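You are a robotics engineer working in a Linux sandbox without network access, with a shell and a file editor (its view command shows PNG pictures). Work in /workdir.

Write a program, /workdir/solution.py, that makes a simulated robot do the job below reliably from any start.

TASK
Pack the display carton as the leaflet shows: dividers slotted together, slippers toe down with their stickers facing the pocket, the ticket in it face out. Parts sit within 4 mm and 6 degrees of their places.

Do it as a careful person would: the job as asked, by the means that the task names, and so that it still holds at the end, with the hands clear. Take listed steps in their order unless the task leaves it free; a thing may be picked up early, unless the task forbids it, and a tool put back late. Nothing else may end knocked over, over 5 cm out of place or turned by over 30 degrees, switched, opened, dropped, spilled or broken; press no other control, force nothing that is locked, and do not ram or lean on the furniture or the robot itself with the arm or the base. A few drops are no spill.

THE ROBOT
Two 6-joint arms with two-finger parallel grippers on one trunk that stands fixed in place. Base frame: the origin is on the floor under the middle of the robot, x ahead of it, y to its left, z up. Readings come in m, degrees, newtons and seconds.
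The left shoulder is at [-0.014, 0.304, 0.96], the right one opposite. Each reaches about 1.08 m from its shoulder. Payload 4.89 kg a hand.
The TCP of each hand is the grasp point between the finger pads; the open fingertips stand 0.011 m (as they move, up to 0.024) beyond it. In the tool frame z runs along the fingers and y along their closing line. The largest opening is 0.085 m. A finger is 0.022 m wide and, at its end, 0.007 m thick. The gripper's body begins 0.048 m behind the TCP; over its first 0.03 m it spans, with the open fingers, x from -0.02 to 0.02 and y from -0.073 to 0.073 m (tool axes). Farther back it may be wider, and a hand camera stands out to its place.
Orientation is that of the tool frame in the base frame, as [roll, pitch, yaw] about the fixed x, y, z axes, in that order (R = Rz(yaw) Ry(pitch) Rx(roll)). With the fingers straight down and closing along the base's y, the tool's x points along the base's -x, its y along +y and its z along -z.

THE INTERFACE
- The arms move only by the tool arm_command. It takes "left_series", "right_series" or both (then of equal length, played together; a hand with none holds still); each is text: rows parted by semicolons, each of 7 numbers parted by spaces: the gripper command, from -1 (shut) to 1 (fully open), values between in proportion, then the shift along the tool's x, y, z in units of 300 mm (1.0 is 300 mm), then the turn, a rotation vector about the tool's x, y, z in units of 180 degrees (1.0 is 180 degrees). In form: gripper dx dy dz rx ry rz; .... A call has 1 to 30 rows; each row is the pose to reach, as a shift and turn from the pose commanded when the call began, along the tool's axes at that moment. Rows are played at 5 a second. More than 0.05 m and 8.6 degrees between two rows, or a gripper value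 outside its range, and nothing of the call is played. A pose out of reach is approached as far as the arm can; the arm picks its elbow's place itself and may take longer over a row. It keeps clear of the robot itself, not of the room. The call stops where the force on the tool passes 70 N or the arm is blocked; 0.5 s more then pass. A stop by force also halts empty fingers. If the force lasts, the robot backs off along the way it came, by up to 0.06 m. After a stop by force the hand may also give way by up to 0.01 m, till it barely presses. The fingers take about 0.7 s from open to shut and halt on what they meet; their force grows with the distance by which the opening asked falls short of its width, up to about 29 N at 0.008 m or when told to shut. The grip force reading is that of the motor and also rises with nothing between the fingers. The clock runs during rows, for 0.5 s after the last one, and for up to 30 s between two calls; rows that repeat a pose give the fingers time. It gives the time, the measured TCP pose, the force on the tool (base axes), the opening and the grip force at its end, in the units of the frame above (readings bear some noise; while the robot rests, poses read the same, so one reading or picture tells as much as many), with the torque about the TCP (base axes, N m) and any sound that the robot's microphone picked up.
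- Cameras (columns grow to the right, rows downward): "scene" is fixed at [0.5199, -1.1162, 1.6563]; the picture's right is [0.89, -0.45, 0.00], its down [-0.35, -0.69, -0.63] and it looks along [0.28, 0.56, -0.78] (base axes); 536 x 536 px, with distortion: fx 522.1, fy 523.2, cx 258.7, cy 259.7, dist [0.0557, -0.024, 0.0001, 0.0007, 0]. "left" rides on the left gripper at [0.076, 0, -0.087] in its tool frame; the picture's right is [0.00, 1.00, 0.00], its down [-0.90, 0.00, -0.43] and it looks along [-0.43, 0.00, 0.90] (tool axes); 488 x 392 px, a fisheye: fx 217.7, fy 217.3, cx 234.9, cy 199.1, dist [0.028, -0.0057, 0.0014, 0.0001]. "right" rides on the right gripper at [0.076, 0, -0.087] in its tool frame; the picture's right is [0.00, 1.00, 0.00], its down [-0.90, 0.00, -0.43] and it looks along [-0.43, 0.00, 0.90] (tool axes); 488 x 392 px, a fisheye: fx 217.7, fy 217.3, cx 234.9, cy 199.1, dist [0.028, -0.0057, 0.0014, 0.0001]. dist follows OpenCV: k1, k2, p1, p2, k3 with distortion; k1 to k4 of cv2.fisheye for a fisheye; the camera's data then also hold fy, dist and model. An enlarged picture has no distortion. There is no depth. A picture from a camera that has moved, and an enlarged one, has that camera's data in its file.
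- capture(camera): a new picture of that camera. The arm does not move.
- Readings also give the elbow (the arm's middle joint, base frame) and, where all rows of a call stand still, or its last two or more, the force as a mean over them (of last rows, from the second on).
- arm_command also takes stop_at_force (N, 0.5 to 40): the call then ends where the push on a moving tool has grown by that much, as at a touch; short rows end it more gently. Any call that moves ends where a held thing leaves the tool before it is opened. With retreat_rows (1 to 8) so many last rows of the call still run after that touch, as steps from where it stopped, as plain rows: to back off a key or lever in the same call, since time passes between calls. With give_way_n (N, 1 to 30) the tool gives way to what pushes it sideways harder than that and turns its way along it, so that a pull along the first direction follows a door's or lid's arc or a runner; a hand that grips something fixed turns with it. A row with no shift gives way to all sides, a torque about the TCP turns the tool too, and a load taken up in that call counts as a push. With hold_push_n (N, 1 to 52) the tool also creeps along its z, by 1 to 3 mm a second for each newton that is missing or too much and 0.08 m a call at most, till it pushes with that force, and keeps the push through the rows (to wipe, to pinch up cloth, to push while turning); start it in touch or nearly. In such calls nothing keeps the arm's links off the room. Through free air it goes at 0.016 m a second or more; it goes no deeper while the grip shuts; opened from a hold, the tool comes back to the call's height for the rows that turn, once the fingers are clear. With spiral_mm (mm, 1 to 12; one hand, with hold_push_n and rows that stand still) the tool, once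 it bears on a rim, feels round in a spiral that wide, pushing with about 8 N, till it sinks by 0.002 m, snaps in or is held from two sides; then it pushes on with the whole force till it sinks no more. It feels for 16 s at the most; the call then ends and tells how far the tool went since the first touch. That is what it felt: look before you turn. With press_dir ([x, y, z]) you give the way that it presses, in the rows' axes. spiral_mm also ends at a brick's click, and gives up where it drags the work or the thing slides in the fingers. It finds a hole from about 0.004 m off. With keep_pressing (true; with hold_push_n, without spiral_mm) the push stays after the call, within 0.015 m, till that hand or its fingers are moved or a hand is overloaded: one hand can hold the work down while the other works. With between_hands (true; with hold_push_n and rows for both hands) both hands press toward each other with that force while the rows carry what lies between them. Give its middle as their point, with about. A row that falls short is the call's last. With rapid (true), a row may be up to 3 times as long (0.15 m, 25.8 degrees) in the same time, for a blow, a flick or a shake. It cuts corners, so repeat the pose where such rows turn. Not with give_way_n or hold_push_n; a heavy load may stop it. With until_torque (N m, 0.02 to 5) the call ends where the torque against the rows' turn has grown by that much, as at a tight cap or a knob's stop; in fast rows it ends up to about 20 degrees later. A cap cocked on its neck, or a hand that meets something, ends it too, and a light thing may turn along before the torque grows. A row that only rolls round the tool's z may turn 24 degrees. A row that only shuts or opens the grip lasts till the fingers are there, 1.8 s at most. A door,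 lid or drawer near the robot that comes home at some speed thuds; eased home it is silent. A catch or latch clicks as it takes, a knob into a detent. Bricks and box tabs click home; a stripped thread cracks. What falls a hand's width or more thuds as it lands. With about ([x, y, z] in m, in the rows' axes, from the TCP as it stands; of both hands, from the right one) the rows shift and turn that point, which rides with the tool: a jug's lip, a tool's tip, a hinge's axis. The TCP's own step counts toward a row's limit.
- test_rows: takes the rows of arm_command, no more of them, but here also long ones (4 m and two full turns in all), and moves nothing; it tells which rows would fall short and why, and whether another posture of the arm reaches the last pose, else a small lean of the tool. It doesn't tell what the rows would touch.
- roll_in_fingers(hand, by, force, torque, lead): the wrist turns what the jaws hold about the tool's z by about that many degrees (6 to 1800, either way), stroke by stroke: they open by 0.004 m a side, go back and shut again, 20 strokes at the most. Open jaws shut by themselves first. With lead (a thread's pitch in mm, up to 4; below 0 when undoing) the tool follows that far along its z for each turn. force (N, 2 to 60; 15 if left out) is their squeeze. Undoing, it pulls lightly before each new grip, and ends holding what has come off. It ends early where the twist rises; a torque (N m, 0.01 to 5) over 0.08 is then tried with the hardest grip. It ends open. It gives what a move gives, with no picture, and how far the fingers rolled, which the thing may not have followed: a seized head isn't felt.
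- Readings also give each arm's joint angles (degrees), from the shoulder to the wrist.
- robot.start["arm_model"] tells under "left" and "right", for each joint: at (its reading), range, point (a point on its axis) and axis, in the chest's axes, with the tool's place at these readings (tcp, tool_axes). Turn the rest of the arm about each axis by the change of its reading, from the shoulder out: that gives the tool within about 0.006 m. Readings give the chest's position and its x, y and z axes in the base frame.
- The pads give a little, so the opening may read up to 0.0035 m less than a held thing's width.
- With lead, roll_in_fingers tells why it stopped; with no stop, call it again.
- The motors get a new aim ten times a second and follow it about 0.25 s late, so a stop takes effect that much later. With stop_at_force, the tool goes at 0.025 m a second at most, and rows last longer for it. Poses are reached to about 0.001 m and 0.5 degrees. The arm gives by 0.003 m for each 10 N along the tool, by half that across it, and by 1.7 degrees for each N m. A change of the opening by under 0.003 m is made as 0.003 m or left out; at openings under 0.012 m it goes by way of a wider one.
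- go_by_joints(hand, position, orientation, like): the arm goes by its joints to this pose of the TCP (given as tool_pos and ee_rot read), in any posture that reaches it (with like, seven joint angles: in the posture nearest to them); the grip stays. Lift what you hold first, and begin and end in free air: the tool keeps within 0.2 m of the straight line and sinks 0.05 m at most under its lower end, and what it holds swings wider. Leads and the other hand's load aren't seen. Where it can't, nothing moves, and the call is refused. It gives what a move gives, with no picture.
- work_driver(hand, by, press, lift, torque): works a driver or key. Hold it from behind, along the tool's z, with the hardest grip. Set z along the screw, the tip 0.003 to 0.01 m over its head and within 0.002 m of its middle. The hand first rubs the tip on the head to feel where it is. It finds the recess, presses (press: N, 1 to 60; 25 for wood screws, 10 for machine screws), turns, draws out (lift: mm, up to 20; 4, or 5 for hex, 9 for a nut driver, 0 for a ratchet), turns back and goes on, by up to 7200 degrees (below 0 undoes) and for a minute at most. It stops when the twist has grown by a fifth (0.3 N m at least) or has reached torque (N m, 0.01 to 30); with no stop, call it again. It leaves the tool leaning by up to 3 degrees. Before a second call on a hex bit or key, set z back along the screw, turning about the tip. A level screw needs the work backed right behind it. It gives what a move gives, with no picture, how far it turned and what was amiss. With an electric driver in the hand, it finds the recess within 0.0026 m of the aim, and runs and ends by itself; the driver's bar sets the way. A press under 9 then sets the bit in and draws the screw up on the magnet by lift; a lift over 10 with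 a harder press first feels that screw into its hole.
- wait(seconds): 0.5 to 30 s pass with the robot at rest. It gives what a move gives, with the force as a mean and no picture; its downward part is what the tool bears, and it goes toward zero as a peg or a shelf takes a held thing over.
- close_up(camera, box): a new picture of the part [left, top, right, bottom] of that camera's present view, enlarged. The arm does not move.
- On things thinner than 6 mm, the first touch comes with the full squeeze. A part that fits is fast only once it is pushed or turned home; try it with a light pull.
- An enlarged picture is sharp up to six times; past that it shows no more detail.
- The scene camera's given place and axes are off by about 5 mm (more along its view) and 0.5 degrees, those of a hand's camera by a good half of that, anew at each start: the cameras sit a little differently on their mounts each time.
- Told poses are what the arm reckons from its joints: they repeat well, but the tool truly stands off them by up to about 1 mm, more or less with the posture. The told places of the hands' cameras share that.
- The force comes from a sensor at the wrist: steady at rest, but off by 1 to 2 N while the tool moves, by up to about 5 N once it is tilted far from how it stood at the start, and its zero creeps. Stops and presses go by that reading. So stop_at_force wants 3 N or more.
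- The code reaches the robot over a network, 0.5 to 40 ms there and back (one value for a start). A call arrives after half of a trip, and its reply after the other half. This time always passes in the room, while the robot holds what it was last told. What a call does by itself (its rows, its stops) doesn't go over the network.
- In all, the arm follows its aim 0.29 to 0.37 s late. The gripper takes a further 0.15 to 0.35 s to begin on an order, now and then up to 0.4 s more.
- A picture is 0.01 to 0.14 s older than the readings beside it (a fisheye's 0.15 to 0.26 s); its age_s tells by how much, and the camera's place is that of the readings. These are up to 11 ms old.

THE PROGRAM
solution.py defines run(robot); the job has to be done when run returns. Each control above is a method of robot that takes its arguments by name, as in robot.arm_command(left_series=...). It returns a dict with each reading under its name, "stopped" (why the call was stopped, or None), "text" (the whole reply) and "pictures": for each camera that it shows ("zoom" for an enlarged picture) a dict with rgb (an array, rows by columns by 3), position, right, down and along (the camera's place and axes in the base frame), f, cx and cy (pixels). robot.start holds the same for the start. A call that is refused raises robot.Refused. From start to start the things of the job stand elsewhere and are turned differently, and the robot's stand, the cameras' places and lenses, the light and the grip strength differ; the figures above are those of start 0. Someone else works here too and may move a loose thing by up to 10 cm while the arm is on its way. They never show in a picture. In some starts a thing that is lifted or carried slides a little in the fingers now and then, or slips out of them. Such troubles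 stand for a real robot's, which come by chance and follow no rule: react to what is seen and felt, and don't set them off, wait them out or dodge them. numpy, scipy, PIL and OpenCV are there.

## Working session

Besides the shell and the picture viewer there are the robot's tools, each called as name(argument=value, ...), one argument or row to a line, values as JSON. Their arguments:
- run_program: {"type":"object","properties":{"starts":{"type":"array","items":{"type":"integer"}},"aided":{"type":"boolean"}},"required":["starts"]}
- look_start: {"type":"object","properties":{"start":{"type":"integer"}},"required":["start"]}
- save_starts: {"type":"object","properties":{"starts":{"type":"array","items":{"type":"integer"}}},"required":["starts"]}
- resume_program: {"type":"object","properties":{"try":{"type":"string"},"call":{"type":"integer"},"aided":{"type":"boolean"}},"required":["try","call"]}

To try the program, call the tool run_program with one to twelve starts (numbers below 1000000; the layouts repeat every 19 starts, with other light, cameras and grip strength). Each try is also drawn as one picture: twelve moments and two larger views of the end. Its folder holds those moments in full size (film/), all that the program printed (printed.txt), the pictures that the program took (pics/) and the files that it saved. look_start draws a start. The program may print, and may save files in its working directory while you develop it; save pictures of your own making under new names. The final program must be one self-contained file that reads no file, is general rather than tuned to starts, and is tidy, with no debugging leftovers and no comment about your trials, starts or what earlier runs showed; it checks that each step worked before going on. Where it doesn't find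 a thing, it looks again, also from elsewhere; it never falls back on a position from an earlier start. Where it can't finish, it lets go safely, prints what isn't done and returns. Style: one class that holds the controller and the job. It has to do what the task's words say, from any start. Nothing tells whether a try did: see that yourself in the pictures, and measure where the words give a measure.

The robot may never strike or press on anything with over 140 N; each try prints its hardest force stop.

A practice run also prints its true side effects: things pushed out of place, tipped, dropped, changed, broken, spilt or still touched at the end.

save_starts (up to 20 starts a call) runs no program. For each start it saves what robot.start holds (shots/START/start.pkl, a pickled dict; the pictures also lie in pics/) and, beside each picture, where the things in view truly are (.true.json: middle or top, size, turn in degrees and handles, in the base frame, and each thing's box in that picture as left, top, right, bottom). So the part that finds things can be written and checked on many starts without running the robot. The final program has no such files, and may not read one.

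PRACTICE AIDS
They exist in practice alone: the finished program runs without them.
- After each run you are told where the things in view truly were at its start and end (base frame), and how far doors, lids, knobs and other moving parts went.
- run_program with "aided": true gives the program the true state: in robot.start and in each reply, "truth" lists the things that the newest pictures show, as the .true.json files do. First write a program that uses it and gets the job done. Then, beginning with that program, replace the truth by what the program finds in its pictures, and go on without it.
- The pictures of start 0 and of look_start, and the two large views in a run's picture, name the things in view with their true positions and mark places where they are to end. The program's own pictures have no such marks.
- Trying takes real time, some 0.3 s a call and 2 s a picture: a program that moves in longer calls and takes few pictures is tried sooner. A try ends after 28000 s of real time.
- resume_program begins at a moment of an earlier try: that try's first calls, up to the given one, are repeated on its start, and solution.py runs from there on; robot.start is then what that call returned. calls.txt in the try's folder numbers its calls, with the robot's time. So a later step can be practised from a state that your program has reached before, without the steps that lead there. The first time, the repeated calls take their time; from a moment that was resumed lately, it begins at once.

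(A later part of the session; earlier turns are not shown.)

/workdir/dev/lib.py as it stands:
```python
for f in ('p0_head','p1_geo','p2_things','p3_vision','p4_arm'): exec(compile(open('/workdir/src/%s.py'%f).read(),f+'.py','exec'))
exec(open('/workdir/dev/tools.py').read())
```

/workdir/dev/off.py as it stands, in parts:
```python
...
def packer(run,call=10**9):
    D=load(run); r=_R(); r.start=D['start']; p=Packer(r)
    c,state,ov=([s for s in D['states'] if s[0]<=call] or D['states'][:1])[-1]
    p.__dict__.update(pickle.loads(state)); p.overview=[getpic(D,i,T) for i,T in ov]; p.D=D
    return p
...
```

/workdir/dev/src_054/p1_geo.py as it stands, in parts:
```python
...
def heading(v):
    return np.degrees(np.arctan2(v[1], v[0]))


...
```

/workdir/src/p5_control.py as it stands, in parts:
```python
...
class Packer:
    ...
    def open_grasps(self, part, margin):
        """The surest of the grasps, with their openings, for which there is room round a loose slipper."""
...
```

```bash
cd /workdir && sed -n 520,980p src/p5_control.py
```

```text
        for grasp in map(heel_grasp, slants):
            if T is not None:
                way = [backed(T @ grasp, by) for by in (0, 0.035, 0.07)]
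                if self.failed_before(way[0]) or self.room_for(way, FOR_HEEL, boxes) < 0.002:
                    continue
            tool = place @ grasp
            if self.room_for([tool, backed(tool, 0.07), raised(tool, 0.17)], 0.03, boxes) > 0.002:
                return grasp
        return None

    def approach_slipper(self, part, grasp, opening):
        """Goes before a slipper, and tells whether it is the one meant and still lies as it did."""
        T, self.asked["right"] = self.loose[part], opening
        self.travel(backed(T @ grasp, 0.07))
        pictures = [self.picture(apply(T, corners(-SLIPPER - 0.01, SLIPPER + 0.01)))]
        if not self.see_again(part, pictures):
            raise Setback("it is not where it was")
        named = (read_sticker(self.loose[part], pictures) or part[0], part[1])
        if named != part and named not in self.packed:
            self.loose[named] = self.loose.pop(part)
            raise Setback("this is the other one of the pair")
        return near(self.loose[part], T, 0.006, 3)

    def free_spots(self):
        """Points with bare bench, or only slippers, all round them."""
        ring = np.array([turn("z", a) @ (r, 0, 0) for a in range(0, 360, 12) for r in (0.02, 0.045, 0.065, 0.085)])
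        spots = np.array([(x, y, BENCH) for x in np.arange(0.66, 0.93, 0.03) for y in np.arange(-0.84, 0.02, 0.03)])
        bare = best_colour(self.overview, ["bench", *SLIPPER_COLOURS], spots[:, None] + ring) > 0.5
        return spots[bare.mean(1) > 0.92]

    def spot_for(self, part, T, holds, anywhere=False):
        """Where near T to let a slipper go so that its heel can then be gripped, and from which hold; or None."""
        others = self.obstacles(part, "bench")
        slants = [slant for slant in SLANTS if self.packing_grasp(part, None, [slant]) is not None][:1]
        chances = [(let_go_pose(part, inverse(held)), inverse(held)) for held in holds]
        spots = [pose(spot, turn("z", yaw)) for spot in self.free_spots() for yaw in range(-180, 1, 20) if holds]
        for spot in sorted(spots, key=lambda spot: apart(T, spot) @ (1, 0.0005)):
            lying = raised(spot, SLIPPER[2])
            if (clearance(moved_balls(lying, body_balls(part)), others) > 0.02
                    and (anywhere or self.packing_grasp(part, lying, slants) is not None)):
                for choice, (above, grasp) in enumerate(chances):
                    tool = spot @ above @ grasp
                    if self.room_for([tool, backed(tool, 0.07), raised(tool, 0.04)], WIDE, others) > 0.008:
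                        return spot @ above, choice
        return None

    def lay_down(self, part, T):
        tool = T @ inverse(self.held[part])
        self.travel(raised(tool, 0.04))
        self.line(raised(tool, 0.001), stop_at_force=5)
        self.release(WIDE)
        self.loose[part] = T
        self.line(backed(self.tool(), 0.07))

    def in_carton(self, T):
        return bool(np.all(np.abs(apply(inverse(self.carton), T[:3, 3]))[:2] < CARTON[:2] + 0.02))

    def open_grasps(self, part, margin):
        """The surest of the grasps, with their openings, for which there is room round a loose slipper."""
        T, itself = self.loose[part], body_boxes(part, np.eye(4))
        boxes = [self.bench, *grown(self.obstacles(part, "bench"), margin)]
        return list(itertools.islice((
            (G, opening) for G, opening in any_grasps(T)
            if not self.failed_before(T @ G) and self.room_for([T @ G], 0.03, boxes) > 0.001
            and self.room_for([T @ G, backed(T @ G, 0.07), raised(T @ G, 0.04)], opening, boxes) > 0.002
            and clearance(moved_balls(G, hand_balls(opening)), itself) > -0.002), 80))

    def swing_into_line(self, part, grasp):
        """Where the fingers would pinch a heel askew, pushes it aside till they won't. Gives the grasp then."""
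        T, askew = self.loose[part], (heading(grasp[:3, 1]) + 90) % 180 - 90
        turned = pivot(STICKER, (0, 0, 1), askew)
        swung = T @ turned @ pose((SWING_RADIUS * np.radians(askew), 0, 0))
        tool = swung @ inverse(turned) @ grasp
        if (T[2, 2] < 0.99 or grasp[1, 3] > -0.03 or not 15 < abs(askew) < 50
                or self.room_for([tool], self.opening(), self.obstacles(part), 0.3) < 0):
            return grasp
        if self.line(T @ grasp, tool, stop_at_force=8):
            raise Setback("the fingers met something on their way in")
        self.loose[part] = swung
        return inverse(turned) @ grasp

    def relay_slipper(self, part):
        """Lays a slipper down anew, so that its heel can be gripped."""
        for margin in (0.01, 0, -0.005):
            grasps = self.open_grasps(part, margin)
            plan = self.spot_for(part, self.loose[part], [squared_up(inverse(grasp)) for grasp, _ in grasps])
            if plan:
                break
        else:
            raise Setback("there is no way to grip it")
        target, choice = plan
        grasp, opening = grasps[choice]
        if self.approach_slipper(part, grasp, opening):
            grasp = self.swing_into_line(part, grasp)
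            self.close_on(part, self.loose[part], grasp, SLIPPER_HELD)
            self.lift(part)
            self.lay_down(part, target)

    def take_slipper(self, part):
        for _ in range(5):
            grasp = self.packing_grasp(part, self.loose[part])
            if grasp is None:
                self.relay_slipper(part)
            elif self.approach_slipper(part, grasp, FOR_HEEL):
                return self.close_on(part, self.loose[part], grasp, HEEL_HELD)
        raise Setback("its heel cannot be gripped")

    def awkwardness(self, carton):
        """By how much a carton at this pose stands beyond easy reach, or too near to the rack."""
        return max(np.hypot(*carton[:2, 3] - self.arms["right"]["points"][0, :2]) - EASY_REACH,
                   0.018 - clearance(moved_balls(carton, carton_balls()), rack_boxes(self.rack)))

    def way_for_carton(self):
        """A grasp on the carton's near wall, and its poses on the way to facing the robot within easy reach."""
        boxes, back = self.obstacles("bench", "carton"), np.sign(self.carton[0, 1])
        spots = [pose((x, y, 0)) @ self.carton for x, y in itertools.product(np.linspace(-0.1, 0.1, 21), repeat=2)]
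        spots.sort(key=lambda spot: apart(spot, self.carton)[0] + 4 * max(self.awkwardness(spot), -0.012))
        for spot, spin, sense in itertools.product(spots, (0, 180), (1, -1)):
            grasp = pose((0, back * (0.0035 - CARTON[1]), CARTON[2] - 0.008), pointing(spin))
            poses = [*(raised(blend(self.carton, spot, share), 0.002) for share in (0, 0.5, 1)), spot]
            if back < 0:
                turning = [spot @ pose((0, 0.08, 0.12), turn("z", sense * angle)) for angle in range(0, 181, 45)]
                poses = [raised(self.carton, 0.12), *turning,
                         *(spot @ pose((0, 0, height), turn("z", 180)) for height in (0.1, 0.02, 0))]
            gaps = clearance(np.array([moved_balls(T, carton_balls()) for T in poses]), boxes)
            joints = [joints_for(self.arms["right"], T @ grasp, 0.3) for T in poses]
            if (gaps[-1] > 0.01 and gaps.min() > min(gaps[0], 0.01) - 0.001
                    and all(angles is not None for angles in joints) and np.abs(np.diff(joints, axis=0)).max() < 90):
                return grasp, poses
        raise Setback("the carton cannot be brought within reach")

    def arrange_carton(self):
        """Turns the empty carton round if its pocket faces away, and shifts it if it stands awkwardly."""
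        if self.packed or self.carton[0, 1] > 0 and self.awkwardness(self.carton) < 0:
            return
        grasp, poses = self.way_for_carton()
        self.asked["right"] = FOR_CARTON
        self.travel(raised(self.carton @ grasp, 0.06))
        self.follow_carton([self.picture(self.carton_points(), "scene")])
        self.line(self.carton @ grasp, stop_at_force=8)
        self.grip(SHUT)
        if not 0.003 < self.opening() < 0.01:
            raise Setback("the fingers did not get hold of the carton")
        if self.line(*(T @ grasp for T in poses[:-1]), pace=0.015):
            self.line(poses[0] @ grasp, self.carton @ grasp, stop_at_force=10)
            raise Setback("the carton did not come along")
        self.line(poses[-1] @ grasp, stop_at_force=8)
        self.carton = poses[-1]
        self.grip(FOR_CARTON)
        self.line(raised(self.tool(), 0.06))
        self.inspect()

    # ------------------------------------------------------------ putting in

    def release(self, opening):
        self.grip(opening)
        self.held.clear()

    def round_place(self, part):
        """Points round the opening by which a part goes into its place."""
        x, y, _ = PLACES[part][:3, 3]
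        half = CARTON[0] + 0.01 if part[0] == "long" else 0.08
        return apply(self.carton, corners((x - half, -0.07, 0.05), (x + half, 0.07, CARTON[2])))

    def showing_poses(self, part, station):
        """Tool poses at the station in which the scene camera sees the held part, the least turned first."""
        boxes, tool, found = self.obstacles(), station @ inverse(self.held[part]), []
        for angles in itertools.product((0, 18, -18), (0, 18, -18), (0, 30, -30, 60, -60)):
            lifted = tool[:3, 3] + (0, 0, 0.04 * any(angles))
            turned = pose(lifted, turn("xyz", angles) @ tool[:3, :3])
            T = turned @ self.held[part]
            balls = moved_balls(T, body_balls(part))
            if not any(angles) or min(self.room_for([turned], self.opening(), boxes), clearance(balls, boxes)) > 0.015:
                sight = shown({**self.scene, "hands": self.arm_boxes(turned)}, balls[:, :3], boxes).mean() / 0.7
                facing = abs(unit(apply(inverse(T), self.scene["pose"][:3, 3]))[1]) / 0.2 if part[0] in CARDS else 1
                found.append((min(sight, 1) * min(facing, 1) - 0.004 * np.linalg.norm(angles), turned))
        return [turned for _, turned in sorted(found, key=lambda item: -item[0])]

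    def measure_held(self, part, opening):
        """Measures how the part sits in the fingers. Gives the pictures taken, or None where they don't tell."""
        T, half = self.tool() @ self.held[part], CARDS.get(part[0], SLIPPER) + 0.012
        points = apply(T, corners(-half, half))
        pictures = [self.picture(np.vstack([points, opening]), "scene"), self.picture(opening)]
        if part[0] in CARDS:
            askew = 0.5 + 2000 * max(self.opening() - 0.003, 0)
            model, spread = card_model(part[0]), (0.004, 0.0005, 0.005, askew, 3, askew)
        else:
            pictures.append(self.picture(points))
            model, spread = slipper_model(*part, self.opening() / UNSQUASHED), (0.0015, 0.006, 0.004, 3, 2, 3, 0.03)
        swings = sorted(range(-40, 41, 10), key=abs)
        guesses = [self.tool() @ pose(R=turn("y", swing)) @ self.held[part] for swing in swings]
        about = inverse(self.held[part])[:3, 3]
        fits = [first_good(fit(model, guess, pictures, spread, 0.018, about=about) for guess in guesses)]
        if part[0] in CARDS:  # seen edge on, one face may have been taken for the other
            fits += [fit(model, fits[0][0] @ pose((0, aside, 0)), pictures, spread, 0.006, about=about)
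                     for aside in (-0.003, 0.003)]
        T, quality, _ = max(fits, key=lambda result: result[1] + 0.04 * (result is fits[0]))
        if quality < 0.6:
            return None
        self.held[part] = inverse(self.tool()) @ T
        return pictures[:2]

    def measure_near(self, part, station, opening):
        """Shows the held part to the cameras till it is measured. Gives the pictures, or None."""
        for tool in self.showing_poses(part, station)[:3]:
            self.travel(tool)
            pictures = self.measure_held(part, opening)
            if pictures:
                return pictures
        return None

    def line_up(self, part, station):
        """Next to its place: measures how the held part sits in the fingers. Tells whether the carton is there."""
        pictures = self.measure_near(part, self.carton @ station, self.round_place(part))
        if not pictures:
            raise Setback("it does not sit in the fingers as it should")
        if not near(self.tool() @ self.held[part], self.carton @ station, 0.025, 10):
            self.travel(self.carton @ station @ inverse(self.held[part]))
            pictures[1] = self.picture(self.round_place(part))
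        return self.carton_seen(pictures)

    def way_in(self, part):
        """A part's poses in the carton's frame: where it is measured, and from there into its place."""
        place = PLACES[part]
        if part[0] in CARDS:
            entry = 0.049 if part[0] == "ticket" else 0.089
            return [raised(place, height) for height in (0.103, entry + 0.012, entry, -0.001)]
        over = 0.181 if ("right", part[1]) in self.packed else 0.111
        way = [(0, -0.11 - place[1, 3], over), (0, -0.004, over), (0, -0.004, 0.085), (0, -0.003, 0.046),
               (0, 0, 0.021), SET_SHIFT[part[0]]]
        return [pose(shift) @ leaning(part, SET_LEAN) for shift in way]

    def let_go_in_place(self, part, opening=FOR_HEEL):
        """Lets go of a part and draws back.

        A slipper's toe is off its middle, so by itself it would slump toward its little toe. It has been
        set down leaning the other way, and one finger now pushes it nearly upright."""
        grasp = inverse(centred(self.held[part]))
        self.release({"long": FOR_CARD, "short": FOR_CARD, "ticket": 0.015}.get(part[0], opening))
        self.packed[part] = PLACES[part]
        if part in SLIPPERS:
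            upright = self.carton @ leaning(part, REST_LEAN[part[0]])
            push = upright @ pose((LITTLE_TOE[part[0]] * (heel_width(grasp) - self.opening()) / 2, 0, 0)) @ grasp
            self.line(push, pace=0.0008)
            self.line(upright @ grasp)
        self.line(backed(self.tool(), 0.04), raised(backed(self.tool(), 0.06), 0.05))

    def put_in(self, part):
        """Lifts the held part, lowers it into its place and lets go."""
        station, *way = self.way_in(part)
        self.lift(part)
        for _ in range(3):
            if not self.line_up(part, station):
                self.spot_carton()
                continue
            # A squeezed slipper sits more askew between the pads than it will once they open.
            hold = blend(self.held[part], squared_up(self.held[part]), 0.8 * (part in SLIPPERS))
            tools = [self.carton @ T @ inverse(hold) for T in way]
            if self.room_for(tools, self.opening(), self.obstacles(), 0.3) < -0.002:
                raise Setback("it has shifted too far in the fingers")
            if self.line(*tools[:2]):
                raise Setback("it was lost over the carton")
            if self.lower(*tools[2:]):
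                return self.let_go_in_place(part)
            if not self.still_holding() or self.line(tools[0]):
                break
        raise Setback("it did not go all the way in")

    def set_straight(self, part):
        """Grips a slipper that stands askew in its cell, and sets it down anew.

        To pass between its neighbours, the fingers come down beside its heel and draw it to the middle, rising
        with it lest it jam. Held by the heel's end it may keep its lean, so its toe is swung over by that much
        more. The fingers let go near the middle and open only a little, or they would tip the next slipper."""
        T, place, grasp = self.loose[part], self.carton @ PLACES[part], self.packing_grasp(part)
        if grasp is None:
            raise Setback("its heel cannot be gripped")
        grasp = pose((0, -0.016, -0.009)) @ grasp
        upright = T @ pose(R=turn("z", angle_about(T[:3, 2], T[:3, 1], place[:3, 1])))
        upright = upright @ pose((-apply(inverse(place), upright[:3, 3])[0], 0, 0))
        aside = 0.7 * apply(inverse(upright) @ T, (0, -0.063, 0))[0] * upright[:3, 0]
        self.asked["right"] = AMONG_HEELS + 0.004
        self.travel(raised(pose(aside) @ upright @ grasp, 0.05))
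        self.line(raised(self.tool(), -0.04), pace=0.003, stop_at_force=4)
        self.line(raised(pose(-aside) @ self.tool(), 0.33 * np.linalg.norm(aside)), pace=0.0008)
        self.close_on(part, upright, grasp, HEEL_HELD, slack=0.012)
        side = LITTLE_TOE[part[0]]
        swing = max(side * apply(inverse(place) @ T, TOE)[0] + TOE_CREEP, 0) / (TOE - STICKER)[1]
        goal = (self.carton @ pose((0, -0.0011, 0)) @ self.way_in(part)[-1] @ pivot(TOE, (0, 0, side), -0.9)
                @ pivot(STICKER, (0, 0, side), np.degrees(swing)))
        self.line(raised(self.tool(), 0.006), goal @ inverse(self.held[part]), pace=0.005)
        self.let_go_in_place(part, AMONG_HEELS)

    def sits_well(self, part, pictures):
        """Measures a part at its place. It then counts as packed, as loose or as lost."""
        place, guesses, about = self.carton @ PLACES[part], [np.eye(4)], (0, 0, 0)
        if part in DIVIDERS:
            model, spread = card_top_model(part[0]), (0.001, 0.001, 0.003, 0, 1, 0.5)
        elif part in SLIPPERS:
            model, spread, about = slipper_model(*part), (0.0015, 0, 0.002, 2.5, 4, 3), WIDEST
            guesses = [pivot((0, 0.008, -0.007), (1, 0, 0), slump) @ inverse(PLACES[part]) @ leaning(part, lean)
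                       for slump in (0, 9, 18) for lean in (2, 9, -4)]
        else:
            model, spread = card_model("ticket", "light"), (0.002, 0.001, 0.003, 2, 1, 1)
        screens = self.screens(part)
        # A fit that has strayed far from its guess is less exact than one that began near its end.
        fits = ((place @ T, *fit(model, place @ T, pictures, spread, 0.012, screens, about)[:2]) for T in guesses)
        seen, quality = first_good((T, share - 0.015 * max(apart(guess, T)[1] - 4.5, 0)) for guess, T, share in fits)
        if part[0] == "ticket":
            seen = right_way_round("ticket", seen, pictures, screens, place)
        self.packed.pop(part, None)
        self.loose.pop(part, None)
        # The front row will push the dividers against the back row, which must not be near to tipping then.
        shaky = (part[0] == "left" and not any(foot == "right" for foot, _ in self.packed)
                 and angle_about(place[:3, 2], place[:3, 1], seen[:3, 1]) > 3.4)
        there = quality > (0.75 if part[0] == "ticket" else 0.5)
        fussy = self.tries[part] < TRIES - 3 and ("ticket", "card") not in self.packed
        if there and (near(seen, place, *WELL_PLACED) and not shaky if fussy else near(seen, place, *PLACED)):
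            self.packed[part] = inverse(self.carton) @ seen
        elif there:
            self.loose[part] = seen
        return part in self.packed

    def askew(self, part):
        return part in self.loose and near(self.loose[part], self.carton @ PLACES[part], 0.025, 28)

    def inspect(self, *sought):
        """Checks that the slippers and the ticket packed so far still sit well, and whether the sought parts do."""
        whole, *halves = (apply(self.carton, corners((left, -0.075, 0.05), (right, 0.07, 0.155)))
                          for left, right in ((-0.15, 0.15), (-0.15, 0), (0, 0.15)))
        self.face(whole, 0.33, 0, 30)
        pictures = [self.picture(whole, "scene"), *map(self.picture, halves)]
        self.follow_carton(pictures)
        for part in PLACES:
            if part in sought or part in self.packed and part not in DIVIDERS:
                self.sits_well(part, pictures)

    def pack_part(self, part):
        if part not in self.loose:
            raise Setback("it is not found")
        if part[0] in CARDS:
            self.take_card(part)
            self.put_in(part)
        elif self.askew(part):
            self.set_straight(part)
        else:
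            self.take_slipper(part)
            self.put_in(part)
        half = CARDS.get(part[0], SLIPPER) + 0.01
        points = np.vstack([self.round_place(part), apply(self.carton @ PLACES[part], corners(-half, half))])
        pictures = [self.picture(points), self.picture(points, "scene")]
        self.follow_carton(pictures)
        if not self.sits_well(part, pictures):
            self.inspect(part)

    # ------------------------------------------------------------ the whole job

    def still_holding(self):
        if self.held:
            self.play([self.tool()] * 6)
            if self.opening() < 0.001:
                self.held.clear()
        return bool(self.held)

    def empty_hand(self):
        """Draws the hand back from the work, and lays down what it still holds."""
        if self.still_holding():
            (part, T), = self.held.items()
            self.lift(part)
            self.spot_carton()
            if part[0] in CARDS:
                seat = self.seat_for(part, centred(T))
                if seat is None:
                    raise Setback("there is no room for it in the rack")
                self.stand_in_rack(part, seat)
            else:
                plan = self.spot_for(part, self.tool() @ T, [T]) or self.spot_for(part, self.tool() @ T, [T], True)
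                if not plan:
                    raise Setback("there is no room to lay it down")
                self.lay_down(part, plan[0])
        elif self.tool()[2, 3] < BENCH + 0.15 or self.room_for([self.tool()], self.opening(), self.obstacles()) < 0.03:
            self.grip(min(self.opening() + FOR_CARD, max(self.opening(), FOR_HEEL)))
            self.line(backed(self.tool(), 0.04), raised(backed(self.tool(), 0.06), 0.05))

    def recover(self, part):
        """After a setback with a part: frees the hand, and looks for everything anew."""
        sought = [other for other in PLACES if self.askew(other)]
        self.empty_hand()
        self.asked["right"] = WIDE
        self.survey()
        if not self.carton_seen(self.overview):
            self.find_carton()
        self.loose = {other: T for other, T in self.loose.items() if other not in sought}
        self.inspect(*sought, *self.lost([part]))
        if part[0] in CARDS and part not in self.packed and not self.askew(part):
            self.find_cards_again()
        self.find_slippers()
        if part in self.lost(SLIPPERS):
            self.find_fallen(part)

    def pack(self):
        """Packs the parts in the leaflet's order. Nothing else goes in while a divider is missing."""
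        tries, unsure = self.tries, None
        while True:
            missing = [part for part in PLACES if part not in self.packed
                       and (tries[part] < TRIES or part in DIVIDERS)]
            step = [part for part in missing if part[0] == missing[0][0]]
            part = min(step, key=lambda part: tries[part] // 2, default=None)
            if part is None or tries[part] == TRIES:
                return
            tries[part] += 1
            try:
                if unsure or part not in self.loose:
                    self.recover(unsure or part)
                unsure = None
                self.arrange_carton()
                if part not in self.packed:
                    self.pack_part(part)
                if step == [part] and part not in DIVIDERS:
                    self.inspect()
            except self.setbacks as setback:
                self.troubles[part], unsure = f" ({setback})", unsure or part

    def hands_clear(self):
        self.empty_hand()
        self.asked["right"] = WIDE
        self.travel(pose((0.5, -0.45, 1.1), DOWN))

    def set_down_here(self):
        """The last resort for a held part: lowers it till it bears on something, and lets go."""
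        above = self.tool()
        if self.held:
            self.line(raised(above, BENCH - above[2, 3]), stop_at_force=4)
            self.release(self.opening() + 0.03)
        self.line(raised(above, 0.03), stop_at_force=15)

    def insist(self, step):
        """Tries a step up to three times, and tells whether it worked."""
        for _ in range(3):
            try:
                step()
                return True
            except self.setbacks as setback:
                print(setback)
        return False

    def work(self):
        if self.insist(self.set_up):
            self.pack()
        if not (self.insist(self.hands_clear) or self.insist(self.set_down_here) and self.insist(self.hands_clear)):
            print("The right hand could not be drawn back.")
        missing = [" ".join(part) + self.troubles.get(part, "") for part in PLACES if part not in self.packed]
        print("Not packed: " + ", ".join(missing) if missing else "The carton is packed.")


def run(robot):
    Packer(robot).work()
```

```bash
cd /workdir && cat dev/off.py | head -40; cat dev/debug.py | head -70; cat src/p4_arm.py | sed -n 95,201p
```

```text
exec(open('/workdir/dev/lib.py').read())
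exec(compile(open('/workdir/src/p5_control.py').read(),'p5_control.py','exec'))
class Refused(Exception): pass
class _R: Refused=Refused
def packer(run,call=10**9):
    D=load(run); r=_R(); r.start=D['start']; p=Packer(r)
    c,state,ov=([s for s in D['states'] if s[0]<=call] or D['states'][:1])[-1]
    p.__dict__.update(pickle.loads(state)); p.overview=[getpic(D,i,T) for i,T in ov]; p.D=D
    return p
def why(p,tool,opening,*without):
    j=joints_for(p.arms['right'],tool)
    if j is None: return 'reach'
    names=['bench','unseen','leaflet','rack','carton',*p.packed,*p.loose]; B=np.vstack([moved_balls(tool,hand_balls(opening)),link_balls(forward(p.arms['right'],j)[1])])
    g=[(clearance(B[:,None],p.obstacles(*[m for m in names if m!=n])),n) for n in names if n not in without]
    c,n=min(g,key=lambda a:a[0].min()); return '%s b%d %.1f'%(n,c.argmin(),c.min()*1000)

# ---- development harness (not part of the final program)
import pickle as _pk, sys as _sys, time as _time, traceback as _tb
np.set_printoptions(precision=1, suppress=True, linewidth=200)
_out=open('out.txt','w'); _pics=[]; _fits=[]; _cur=[None]; _calls=[0]; _truth={}
def _log(*a): print('%5.0f c%d'%(_cur[0].reading['t'],_calls[0]),*a,file=_out,flush=True)
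def _six(D): return np.r_[D[:3,3]*1000,np.degrees(to_vector(D[:3,:3]))]
_fit=fit
def fit(model,T,pictures,spread,reach=0.005,screens=(),*a,**kw):
    r=_fit(model,T,pictures,spread,reach,screens,*a,**kw); f=_sys._getframe(1)
    while f.f_code.co_name in('<genexpr>','first_good','best_first'): f=f.f_back
    name=f.f_code.co_name
    _fits.append(dict(name=name,model=model,T=T,pics=[(p['id'],p['pose']) for p in pictures],args=(spread,reach,screens,*a),kw=kw,result=r))
    _log('  fit',len(_fits)-1,name,'q %.2f'%r[1],_six(inverse(T)@r[0]),'cam',_six(r[2]),[p['id'] for p in pictures])
    return r
class _Link:
    def __init__(s,robot): s.r=robot; s.start=robot.start; s.Refused=robot.Refused
    def __getattr__(s,name):
        def call(**kw):
            _calls[0]+=1; r=getattr(s.r,name)(**kw)
            if name=='close_up': _truth['raw']=r['pictures']['zoom']['rgb']
            if r.get('truth'):
                tool=np.array(r.get('right_tool_pos',_cur[0].reading['right_tool_pos']))
                for t in r['truth']:
                    o=[u for u in _truth.get('now',[]) if u['name']==t['name']]
                    if o and min(np.linalg.norm(np.subtract(u['centre'],t['centre'])) for u in o)>0.006 and not any(t['name'].split()[0] in (h[0],'size') for h in _cur[0].held if 'left the' not in (r.get('stopped') or '')):
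                        _log('MOVED',t['name'],o[0]['centre'],o[0]['yaw'],'->',t['centre'],t['yaw'],t['tilt'],t['foot_top_z'],'tool',tool.round(2).tolist())
                _truth['now']=r['truth']; _truth.setdefault('all',[]).append((_calls[0],name,r['truth']))
            if r.get('stopped'): _log('STOP' if 'as much as' not in r['stopped'] else '  touch',r['stopped'][11:70],r.get('right_force'),r.get('right_opening'))
            if 'sound' in r.get('text','') or 'thud' in r.get('text',''): _log('SOUND',[l for l in r['text'].split('\n') if 'sound' in l or 'thud' in l])
            return r
        return call
def _wrap(name):
    g=getattr(Packer,name)
    def f(s,*a,**k):
        _log(name,*[x for x in a if isinstance(x,(str,tuple,float))]); t=_time.process_time(); n0=len(_fits)
        if name=='pick_up_card': G=a[1]; _log('PINCH at',(apply(G,(0,0,.024))*1000).round(),'dir',G[:3,2].round(2).tolist(),'down %.2f'%(s.loose[a[0]]@G)[2,2],'seat',(apply(inverse(s.rack),a[4][:3,3])*1000).round())
        try: r=g(s,*a,**k)
        except Exception as e:
            if not hasattr(e,'seen') and not isinstance(e,Setback): _tb.print_exc(file=_out); print('EXC',name,e)
            if not hasattr(e,'seen'): _log('SETBACK in',name,*[x for x in a if isinstance(x,tuple)][:1],e); e.seen=1
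            raise
        if name=='sits_well' and max(f['result'][1] for f in _fits[n0:])>0.35:
            k=max(range(n0,len(_fits)),key=lambda k:_fits[k]['result'][1]-.015*max(apart(_fits[k]['T'],_fits[k]['result'][0])[1]-4.5,0)); P=inverse(s.carton)@_fits[k]['result'][0]; _log('PLACED',a[0],_six(pose(P[:3,3]-PLACES[a[0]][:3,3],P[:3,:3]@PLACES[a[0]][:3,:3].T)),'' if r else 'NOTE bad q %.2f f%d'%(_fits[k]['result'][1],k))
        if name=='match_card':
            T=s.loose.get(a[0]); k=max(range(n0,len(_fits)),key=lambda k:_fits[k]['result'][1] if T is None else -apart(T,_fits[k]['result'][0])[0]); tr=[t for t in _truth.get('now',[]) if t['name'].startswith({'ticket':'size'}.get(a[0][0],a[0][0]))]
            _log('CARD',a[0][0],'f%d q%.2f/%.2f n%d'%(k,_fits[k]['result'][1],face_shown(a[0][0],_fits[k]['result'][0],a[1],grown(_fits[k]['args'][2],.004)),len(_fits)-n0),*(['none'] if T is None else [(apply(inverse(s.rack),T[:3,3])*1000).round(),'up',(T[:3,2]@s.rack[:3,:3]).round(2).tolist(),'err %.1f'%min([np.linalg.norm(T[:3,3]-t['centre'])*1000 for t in tr] or [-1])]))
        if name=='measure_held' and a[0][0] in CARDS:
            k=max(range(n0,len(_fits)),key=lambda k:_fits[k]['result'][1]); _log('HELD f%d q%.2f w%.1f'%(k,_fits[k]['result'][1],s.opening()*1000),_six(inverse(_fits[n0]['T'])@_fits[k]['result'][0]))
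        if name=='close_on': _log('  opening %.1f'%(s.opening()*1000),s.reading['right_grasp_force'],_six(a[2]@s.held[a[0]]))
        if name=='pack_part': _states.append((_calls[0],_pk.dumps({k:v for k,v in s.__dict__.items() if k not in('robot','reading','overview','scene')}|{'scene':{**s.scene,'overexposed':0,'rgb':np.zeros(s.scene['rgb'].shape[:2],bool),'maps':{}}}),[(p['id'],p['pose']) for p in s.overview]))
        if _time.process_time()-t>8: _log('  cpu',name,round(_time.process_time()-t))
        return r
    setattr(Packer,name,f)
_states=[]
for _n,_v in list(vars(Packer).items()):
    if callable(_v) and _n not in 'relay_card seat_for pinch_for view_all_round card_grasp measure_near lift awkwardness carton_seen failed_before askew tool opening arm_boxes lost insist in_carton showing_poses see_again play line grip obstacles room_for picture carton_points packing_grasp __init__ best_match free_spots round_place view face follow_carton travel pack work lower screens way_in still_holding'.split(): _wrap(_n)
_picture=Packer.picture
def _pic(s,*a,**k):
    p=_picture(s,*a,**k); p['id']=len(_pics)
    _pics.append({**p,'overexposed':0,'rgb':cv2.imencode('.png',_truth['raw'])[1],'gain':s.gains[p['camera']],'maps':{},'truth':_truth.get('now'),'tool':s.tool(),'opening':s.opening(),'tag':_sys._getframe(1).f_code.co_name})
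    return p
Packer.picture=_pic
def _restore(p,run,call):
    D=_pk.load(open('/workdir/runs/%s/log.pkl'%run,'rb')); c,state,ov=[s for s in D['states'] if s[0]<=call][-1]
    p.__dict__.update(_pk.loads(state))
    for i,T in ov:
        q=dict(D['pics'][i]); q['id']=len(_pics); _pics.append(dict(q)); raw=cv2.imdecode(q['rgb'],1).astype(np.float32)/255; q.update(rgb=raw*q['gain'],overexposed=ramp(raw,.94,.98),maps={},pose=T); p.overview.append(q)
def _true(p,part):
    tr=_truth['now']; t=[t for t in tr if t['name'].startswith(' '.join(part))]; ds=[u['centre'] for u in tr if 'divider' in u['name']]
    return np.c_[np.vstack([np.linspace(places[2], places[3], 6), places[4]]), np.full(7, 0.062)]


def clearance(balls, boxes):
    """The least gap between the boxes (pose, low, high) and a set of balls, or each of several sets."""
    least = np.ones(balls.shape[:-2])
    for T, low, high in boxes:
        local = (balls[..., :3] - T[:3, 3]) @ T[:3, :3]
        beyond = np.maximum(low - local, local - high)
        gaps = np.linalg.norm(np.maximum(beyond, 0), axis=-1) + np.minimum(beyond.max(-1), 0)
        least = np.minimum(least, np.min(gaps - balls[..., 3], axis=-1))
    return least


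def grown(boxes, margin):
    return [(T, np.subtract(low, margin), np.add(high, margin)) for T, low, high in boxes]


def joint_rows(arm, a, b):
    """Tool poses and joint places, a row apart, from joint angles a to b."""
    count = 2
    while True:
        shares = np.linspace(0, 1, count + 1)
        states = [forward(arm, a + (b - a) * share) for share in shares]
        longest = max(np.max(apart(p[0], q[0]) / (0.042, 8.0)) for p, q in zip(states, states[1:]))
        if longest < 1:
            ends = [forward(arm, a + (b - a) * share) for share in (0.3 / count, 1 - 0.3 / count)]
            return [ends[0], *states[1:-1], ends[1], states[-1]]
        count = int(count * longest) + 1


def pointing(spin, lean=0.0, toward=0.0):
    """The tool's axes, fingers down, turned about the vertical and leaning toward a heading."""
    return turn("zyz", (spin - toward, -lean, toward)) @ DOWN


def heel_grasp(slant):
    """The tool in a slipper's frame, gripping the sides of the heel and slanted toward the toe."""
    lowest = 0.003 + 0.011 * np.sin(np.radians(slant)) - SLIPPER[2]
    return backed(pose((0, -0.035, lowest), pointing(-90, slant, 90)), fingertip(0.03))


def heel_width(grasp):
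    """How wide a slipper is where the fingers of a heel grasp touch it."""
    return np.interp(apply(grasp, (0, 0, fingertip(0.03)))[1], (-0.063, -0.051, -0.04), (0.04, 0.0445, 0.0465))


def any_grasps(T):
    """Tool poses (in its own frame) and openings that grip a slipper at T from above, the surest first."""
    found, up = [], T[2, :3]
    ways = [(0, 0), *itertools.product((12, 24, 36, 48, 58, 66), range(0, 360, 15))]
    for (rank, (y, z, axis, opening)), (lean, toward) in itertools.product(enumerate(HOLDS), ways):
        along = pointing(0, lean, toward)[:, 2] @ T[:3, :3]
        square, level = unit(np.eye(3)[axis] - along[axis] * along), unit(np.cross(along, up))
        lines = [square, level] if lean and abs(square @ level) < 0.99 else [square]
        for across, short in itertools.product(lines, (0.003, 0.009, 0.015)):
            askew, slope = 1 - across[axis] ** 2, abs(across @ up - across[axis] * up[axis])
            slips_off = axis == 1 and across[1] * across[2] > 0.08  # the strap slopes down to the toe
            if askew < (0.52 if rank == 2 else 0.18) and slope < (0.13 if rank == 2 else 0.42) and not slips_off:
                doubt = 0.4 * min(rank, 2) + 7 * askew + along[2] + 30 * short
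                found += [(doubt, backed(pose((0, y, z), np.c_[np.cross(side, along), side, along]), short), opening)
                          for side in (across, -across)]
    return [item[1:] for item in sorted(found, key=lambda item: item[0])]


@functools.cache
def card_pinches(kind):
    """Pinches on the edges of a card, the surest first, and the hand's balls for each (card's frame).

    A pinch is the tool's pose, the opening, and the card's pose in the hand afterwards: the pads may
    come tilted against the card, which turns in between them as it is lifted."""
    found = []
    for quarter, at, slant, tilt, depth, spin in itertools.product(
            range(4), np.linspace(-1, 1, 7), (0, 20, -20, 45, -45), (0, 15, -15, 30, -30, 42, -42),
            (0.024, 0.018, 0.013), (0, 180)):
        half, _, height = CARDS[kind][::-1] if quarter % 2 else CARDS[kind]
        edge = pose((at * (half - 0.011), 0, height), pointing(spin, slant))
        if abs(apply(edge, (0, 0, depth))[0]) < half - 0.009 and abs(slant) + abs(tilt) < 65:
            flat = pose(R=turn("y", 90 * quarter)) @ backed(edge, fingertip(0) - depth)
            overlap = depth + 0.011 * abs(np.tan(np.radians(slant)))
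            grasp = flat @ pivot(np.array([0, 0, fingertip(0) - overlap / 2]), (1, 0, 0), tilt)
            doubt = abs(tilt) / 20 - 150 * depth + abs(slant) / 100 + 4 * abs(inverse(flat)[0, 3])
            found.append((doubt, grasp, 0.012 + overlap * abs(np.sin(np.radians(tilt))), inverse(flat)))
    found.sort(key=lambda item: item[0])
    balls = [moved_balls(G, np.vstack([hand_balls(opening), tip_corners(opening)])) for _, G, opening, _ in found]
    return [item[1:] for item in found], np.array(balls)


def squared_up(T):
    """A part's pose in the hand once the pads have turned its nearest axis onto their closing line."""
    axis = T[:3, np.abs(T[1, :3]).argmax()]
    swing = unit(np.cross(axis * np.sign(axis[1]), (0, 1, 0))) * np.arccos(min(abs(axis[1]), 1))
    return pose(R=from_vector(swing)) @ T


def centred(T):
    """The same, and midway between the pads."""
    T = squared_up(T)
    return pose((0, -T[1, 3], 0)) @ T


def let_go_pose(part, grasp):
    """A slipper's pose over a spot on the bench, as upright and as low as this grasp allows."""
    excess = max(np.arccos(np.clip(-grasp[2, 2], -1, 1)) - np.radians(62), 0)
    tilt = pose(R=from_vector(excess * unit(np.cross(grasp[:3, 2], (0, 0, -1)))))
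    balls = np.vstack([moved_balls(tilt, body_balls(part)), moved_balls(tilt @ grasp, hand_balls(WIDE))])
    return raised(tilt, np.max(balls[:, 3] - balls[:, 2]))
```

```bash
cd /workdir && ls runs | grep 054; grep -n "right', 'green'\|SETBACK" runs/054_start64/out.txt | head -12 | cut -c1-160; cat > /tmp/t1.py <<'E'
exec(open('/workdir/dev/off.py').read())
import sys,glob
part=('right','green')
for run in sorted(glob.glob('/workdir/runs/0[45]*_start*')):
    n=int(run.split('start')[1])
    if n%19!=7: continue
    try: p=packer(run+'/log.pkl',0)
    except Exception as e: print(run,'ERR',e); continue
    for clear in (0,1):
        if clear: p.loose={part:p.loose[part]}
        out=[]
        for margin in (0.01,0,-0.005):
            g=p.open_grasps(part,margin); out.append((len(g),[(round((heading(G[:3,1])+90)%180-90),o) for G,o in g[:2]]))
        print(run[-12:],p.loose[part][:2,3].round(3),clear,out)
E
python3 /tmp/t1.py
```

```text
054_start120
054_start121
054_start122
054_start123
054_start124
054_start125
054_start62
054_start63
054_start64
054_start97
054_start98
054_start99
478:  498 c250 pack_part ('right', 'green')
479:  498 c250 take_slipper ('right', 'green')
480:  498 c250 relay_slipper ('right', 'green')
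481:  498 c250 open_grasps ('right', 'green') 0.01
482:  498 c250 spot_for ('right', 'green')
483:  498 c250 open_grasps ('right', 'green')
484:  498 c250 spot_for ('right', 'green')
485:  498 c250 approach_slipper ('right', 'green') 0.08
487:  503 c252 close_on ('right', 'green') (0.004, 0.066)
492:  512 c256 SETBACK in relay_slipper ('right', 'green') it did not come up
493:  512 c256 recover ('right', 'green')
497:  524 c264 inspect ('right', 'green')
/048_start83 [ 1.06 -0.79] 0 [(0, []), (0, []), (1, [(39, 0.08)])]
/048_start83 [ 1.06 -0.79] 1 [(1, [(39, 0.08)]), (1, [(39, 0.08)]), (2, [(39, 0.08), (39, 0.08)])]
054_start121 [ 1.06 -0.79] 0 [(0, []), (0, []), (1, [(39, 0.08)])]
054_start121 [ 1.06 -0.79] 1 [(1, [(39, 0.08)]), (1, [(39, 0.08)]), (2, [(39, 0.08), (39, 0.08)])]
/054_start64 [ 1.06 -0.79] 0 [(0, []), (0, []), (1, [(39, 0.08)])]
/054_start64 [ 1.06 -0.79] 1 [(0, []), (2, [(39, 0.08), (39, 0.08)]), (2, [(39, 0.08), (39, 0.08)])]
/workdir/runs/055_start121 ERR list index out of range
/workdir/runs/056_start64 ERR list index out of range
```

```bash
cd /workdir && ls runs/056_start64 runs/056_start64/film | head -40; sed -n 1,95p src/p4_arm.py
```

```text
runs/056_start64:
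calls.txt
film
film.png
log.pkl
out.txt
pics
printed.txt
solution.py

runs/056_start64/film:
00_0s.png
01_13s.png
02_19s.png
03_33s.png
04_61s.png
05_86s.png
06_91s.png
07_106s.png
08_124s.png
09_150s.png
10_159s.png
11_173s.png

# ---------------------------------------------------------------- arms and obstacles

DOWN = np.diag([-1.0, 1.0, -1.0])
MOVING_JOINTS = [0, 1, 3, 4, 5, 6]


def read_arm(start, side):
    told, chest = start["arm_model"][side], frame(start["chest position"], start["chest axes"])
    at, limits, points, axes = (np.array(told[key], float)[MOVING_JOINTS]
                                for key in ("at", "range", "point", "axis"))
    points[5] = points[4] + ((points[5] - points[4]) @ axes[4]) * axes[4]
    return {"at": at, "limits": limits, "points": apply(chest, points), "axes": unit(axes) @ chest[:3, :3].T,
            "tool": chest @ frame(told["tcp"], told["tool_axes"])}


def forward(arm, joints):
    """The tool's pose and the places of the joints."""
    moved, places = np.eye(4), []
    for point, axis, change in zip(arm["points"], arm["axes"], joints - arm["at"]):
        places.append(apply(moved, point))
        moved = moved @ pivot(point, axis, change)
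    return moved @ arm["tool"], np.array(places)


def joints_for(arm, tool, spare=1.0):
    """The elbow-up joint angles for a tool pose; None where too little is to spare to the limits."""
    (base, shoulder, elbow, _, wrist, knuckle), axes = arm["points"], arm["axes"]
    across, motion = axes[1], tool @ inverse(arm["tool"])
    offset = np.cross(unit((wrist - knuckle) * (1, 1, 0)), base - knuckle)[2]
    before, after = (heading(v) - np.degrees(np.arcsin(np.clip(offset / np.hypot(*v[:2]), -1, 1)))
                     for v in (knuckle - base, apply(motion, knuckle) - base))
    pan = (after - before) * axes[0][2]
    motion = pivot(base, axes[0], -pan) @ motion
    ahead = motion[:3, :3] @ axes[5]
    pitch = angle_about(across, axes[5], ahead)
    pitched = pivot(wrist, across, pitch)[:3, :3]
    upper, lower, span = (v - (v @ across) * across for v in (
        elbow - shoulder, wrist - elbow, apply(motion, knuckle) + pitched @ (wrist - knuckle) - shoulder))
    cosine = (span @ span - upper @ upper - lower @ lower) / (2 * np.sqrt((upper @ upper) * (lower @ lower)))
    if abs(cosine) > 1.002 - 0.022 * spare:
        return None
    bent = angle_about(across, upper, lower)
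    bend = np.sign(bent) * np.degrees(np.arccos(np.clip(cosine, -1, 1))) - bent
    lift = angle_about(across, upper + pivot(elbow, across, bend)[:3, :3] @ lower, span)
    nod = angle_about(axes[4], axes[5], pitched.T @ ahead)
    rest = pivot(knuckle, axes[4], -nod)[:3, :3] @ pitched.T @ motion[:3, :3]
    joints = arm["at"] + [pan, lift, bend * (axes[2] @ across), (pitch - lift - bend) * (axes[3] @ across),
                          nod, angle_about(axes[5], axes[4], rest @ axes[4])]
    low, high = arm["limits"].T
    joints = (joints - low + 4) % 360 + low - 4
    within = np.all((joints > low - 1 + 3 * spare) & (joints < high + 1 - 3 * spare))
    return joints if within and abs(ahead @ across) < 1 - 0.05 * spare else None


def fingertip(opening):
    """How far the fingertips stand beyond the TCP."""
    return np.interp(opening, (0, 0.03, 0.06, 0.085), (0.024, 0.023, 0.0185, 0.011))


def hand_balls(opening):
    """The gripper, its camera and the wrist as balls (x, y, z, radius) in the tool frame."""
    half, tip = opening / 2, fingertip(opening)
    finger = [(x, half + 0.004, tip - z, 0.004) for x in (-0.007, 0.007) for z in (0.004, 0.014)]
    finger += [(0, half + 0.008, tip - 0.028, 0.011), (0, half + 0.012, tip - 0.05, 0.016),
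               (0, 0.03 + half / 2, -0.055, 0.021), (0, 0.045, -0.08, 0.021)]
    body = [(0, 0, -0.09, 0.036), (0, 0, -0.13, 0.043), (0, 0, -0.18, 0.045), (0, 0, -0.245, 0.062),
            (0.085, 0, -0.102, 0.024), (0.055, 0, -0.11, 0.014), (-0.048, 0, -0.13, 0.024)]
    return np.vstack([finger, np.array(finger) * (1, -1, 1, 1), body])


def tip_corners(opening):
    """The corners of the fingertips, as balls of no size."""
    return [(x, side * (opening / 2 + y), fingertip(opening), 0)
            for x in (-0.011, 0, 0.011) for y in (0, 0.007) for side in (-1, 1)]


def hand_boxes(tool, opening):
    """The gripper as boxes, for telling what it hides from a camera."""
    half, tip = opening / 2, fingertip(opening)
    spans = [((-0.04, -0.042, -0.32), (0.04, 0.042, -0.052)), ((-0.07, -0.07, -0.32), (0.07, 0.07, -0.19)),
             ((-0.07, -0.02, -0.15), (0.105, 0.02, -0.092))]
    for side in (1, -1):
        spans += [((-0.013, side * (half - 0.001), -0.02), (0.013, side * (half + 0.017), tip + 0.002)),
                  ((-0.021, side * (half / 2), -0.1), (0.021, side * 0.076, tip - 0.036))]
    return [(tool, *np.sort(span, axis=0)) for span in spans]


def moved_balls(T, balls):
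    return np.c_[apply(T, balls[:, :3]), balls[:, 3]]


def link_balls(places):
    """The forearm and the first wrist joints as balls."""
    return np.c_[np.vstack([np.linspace(places[2], places[3], 6), places[4]]), np.full(7, 0.062)]
```

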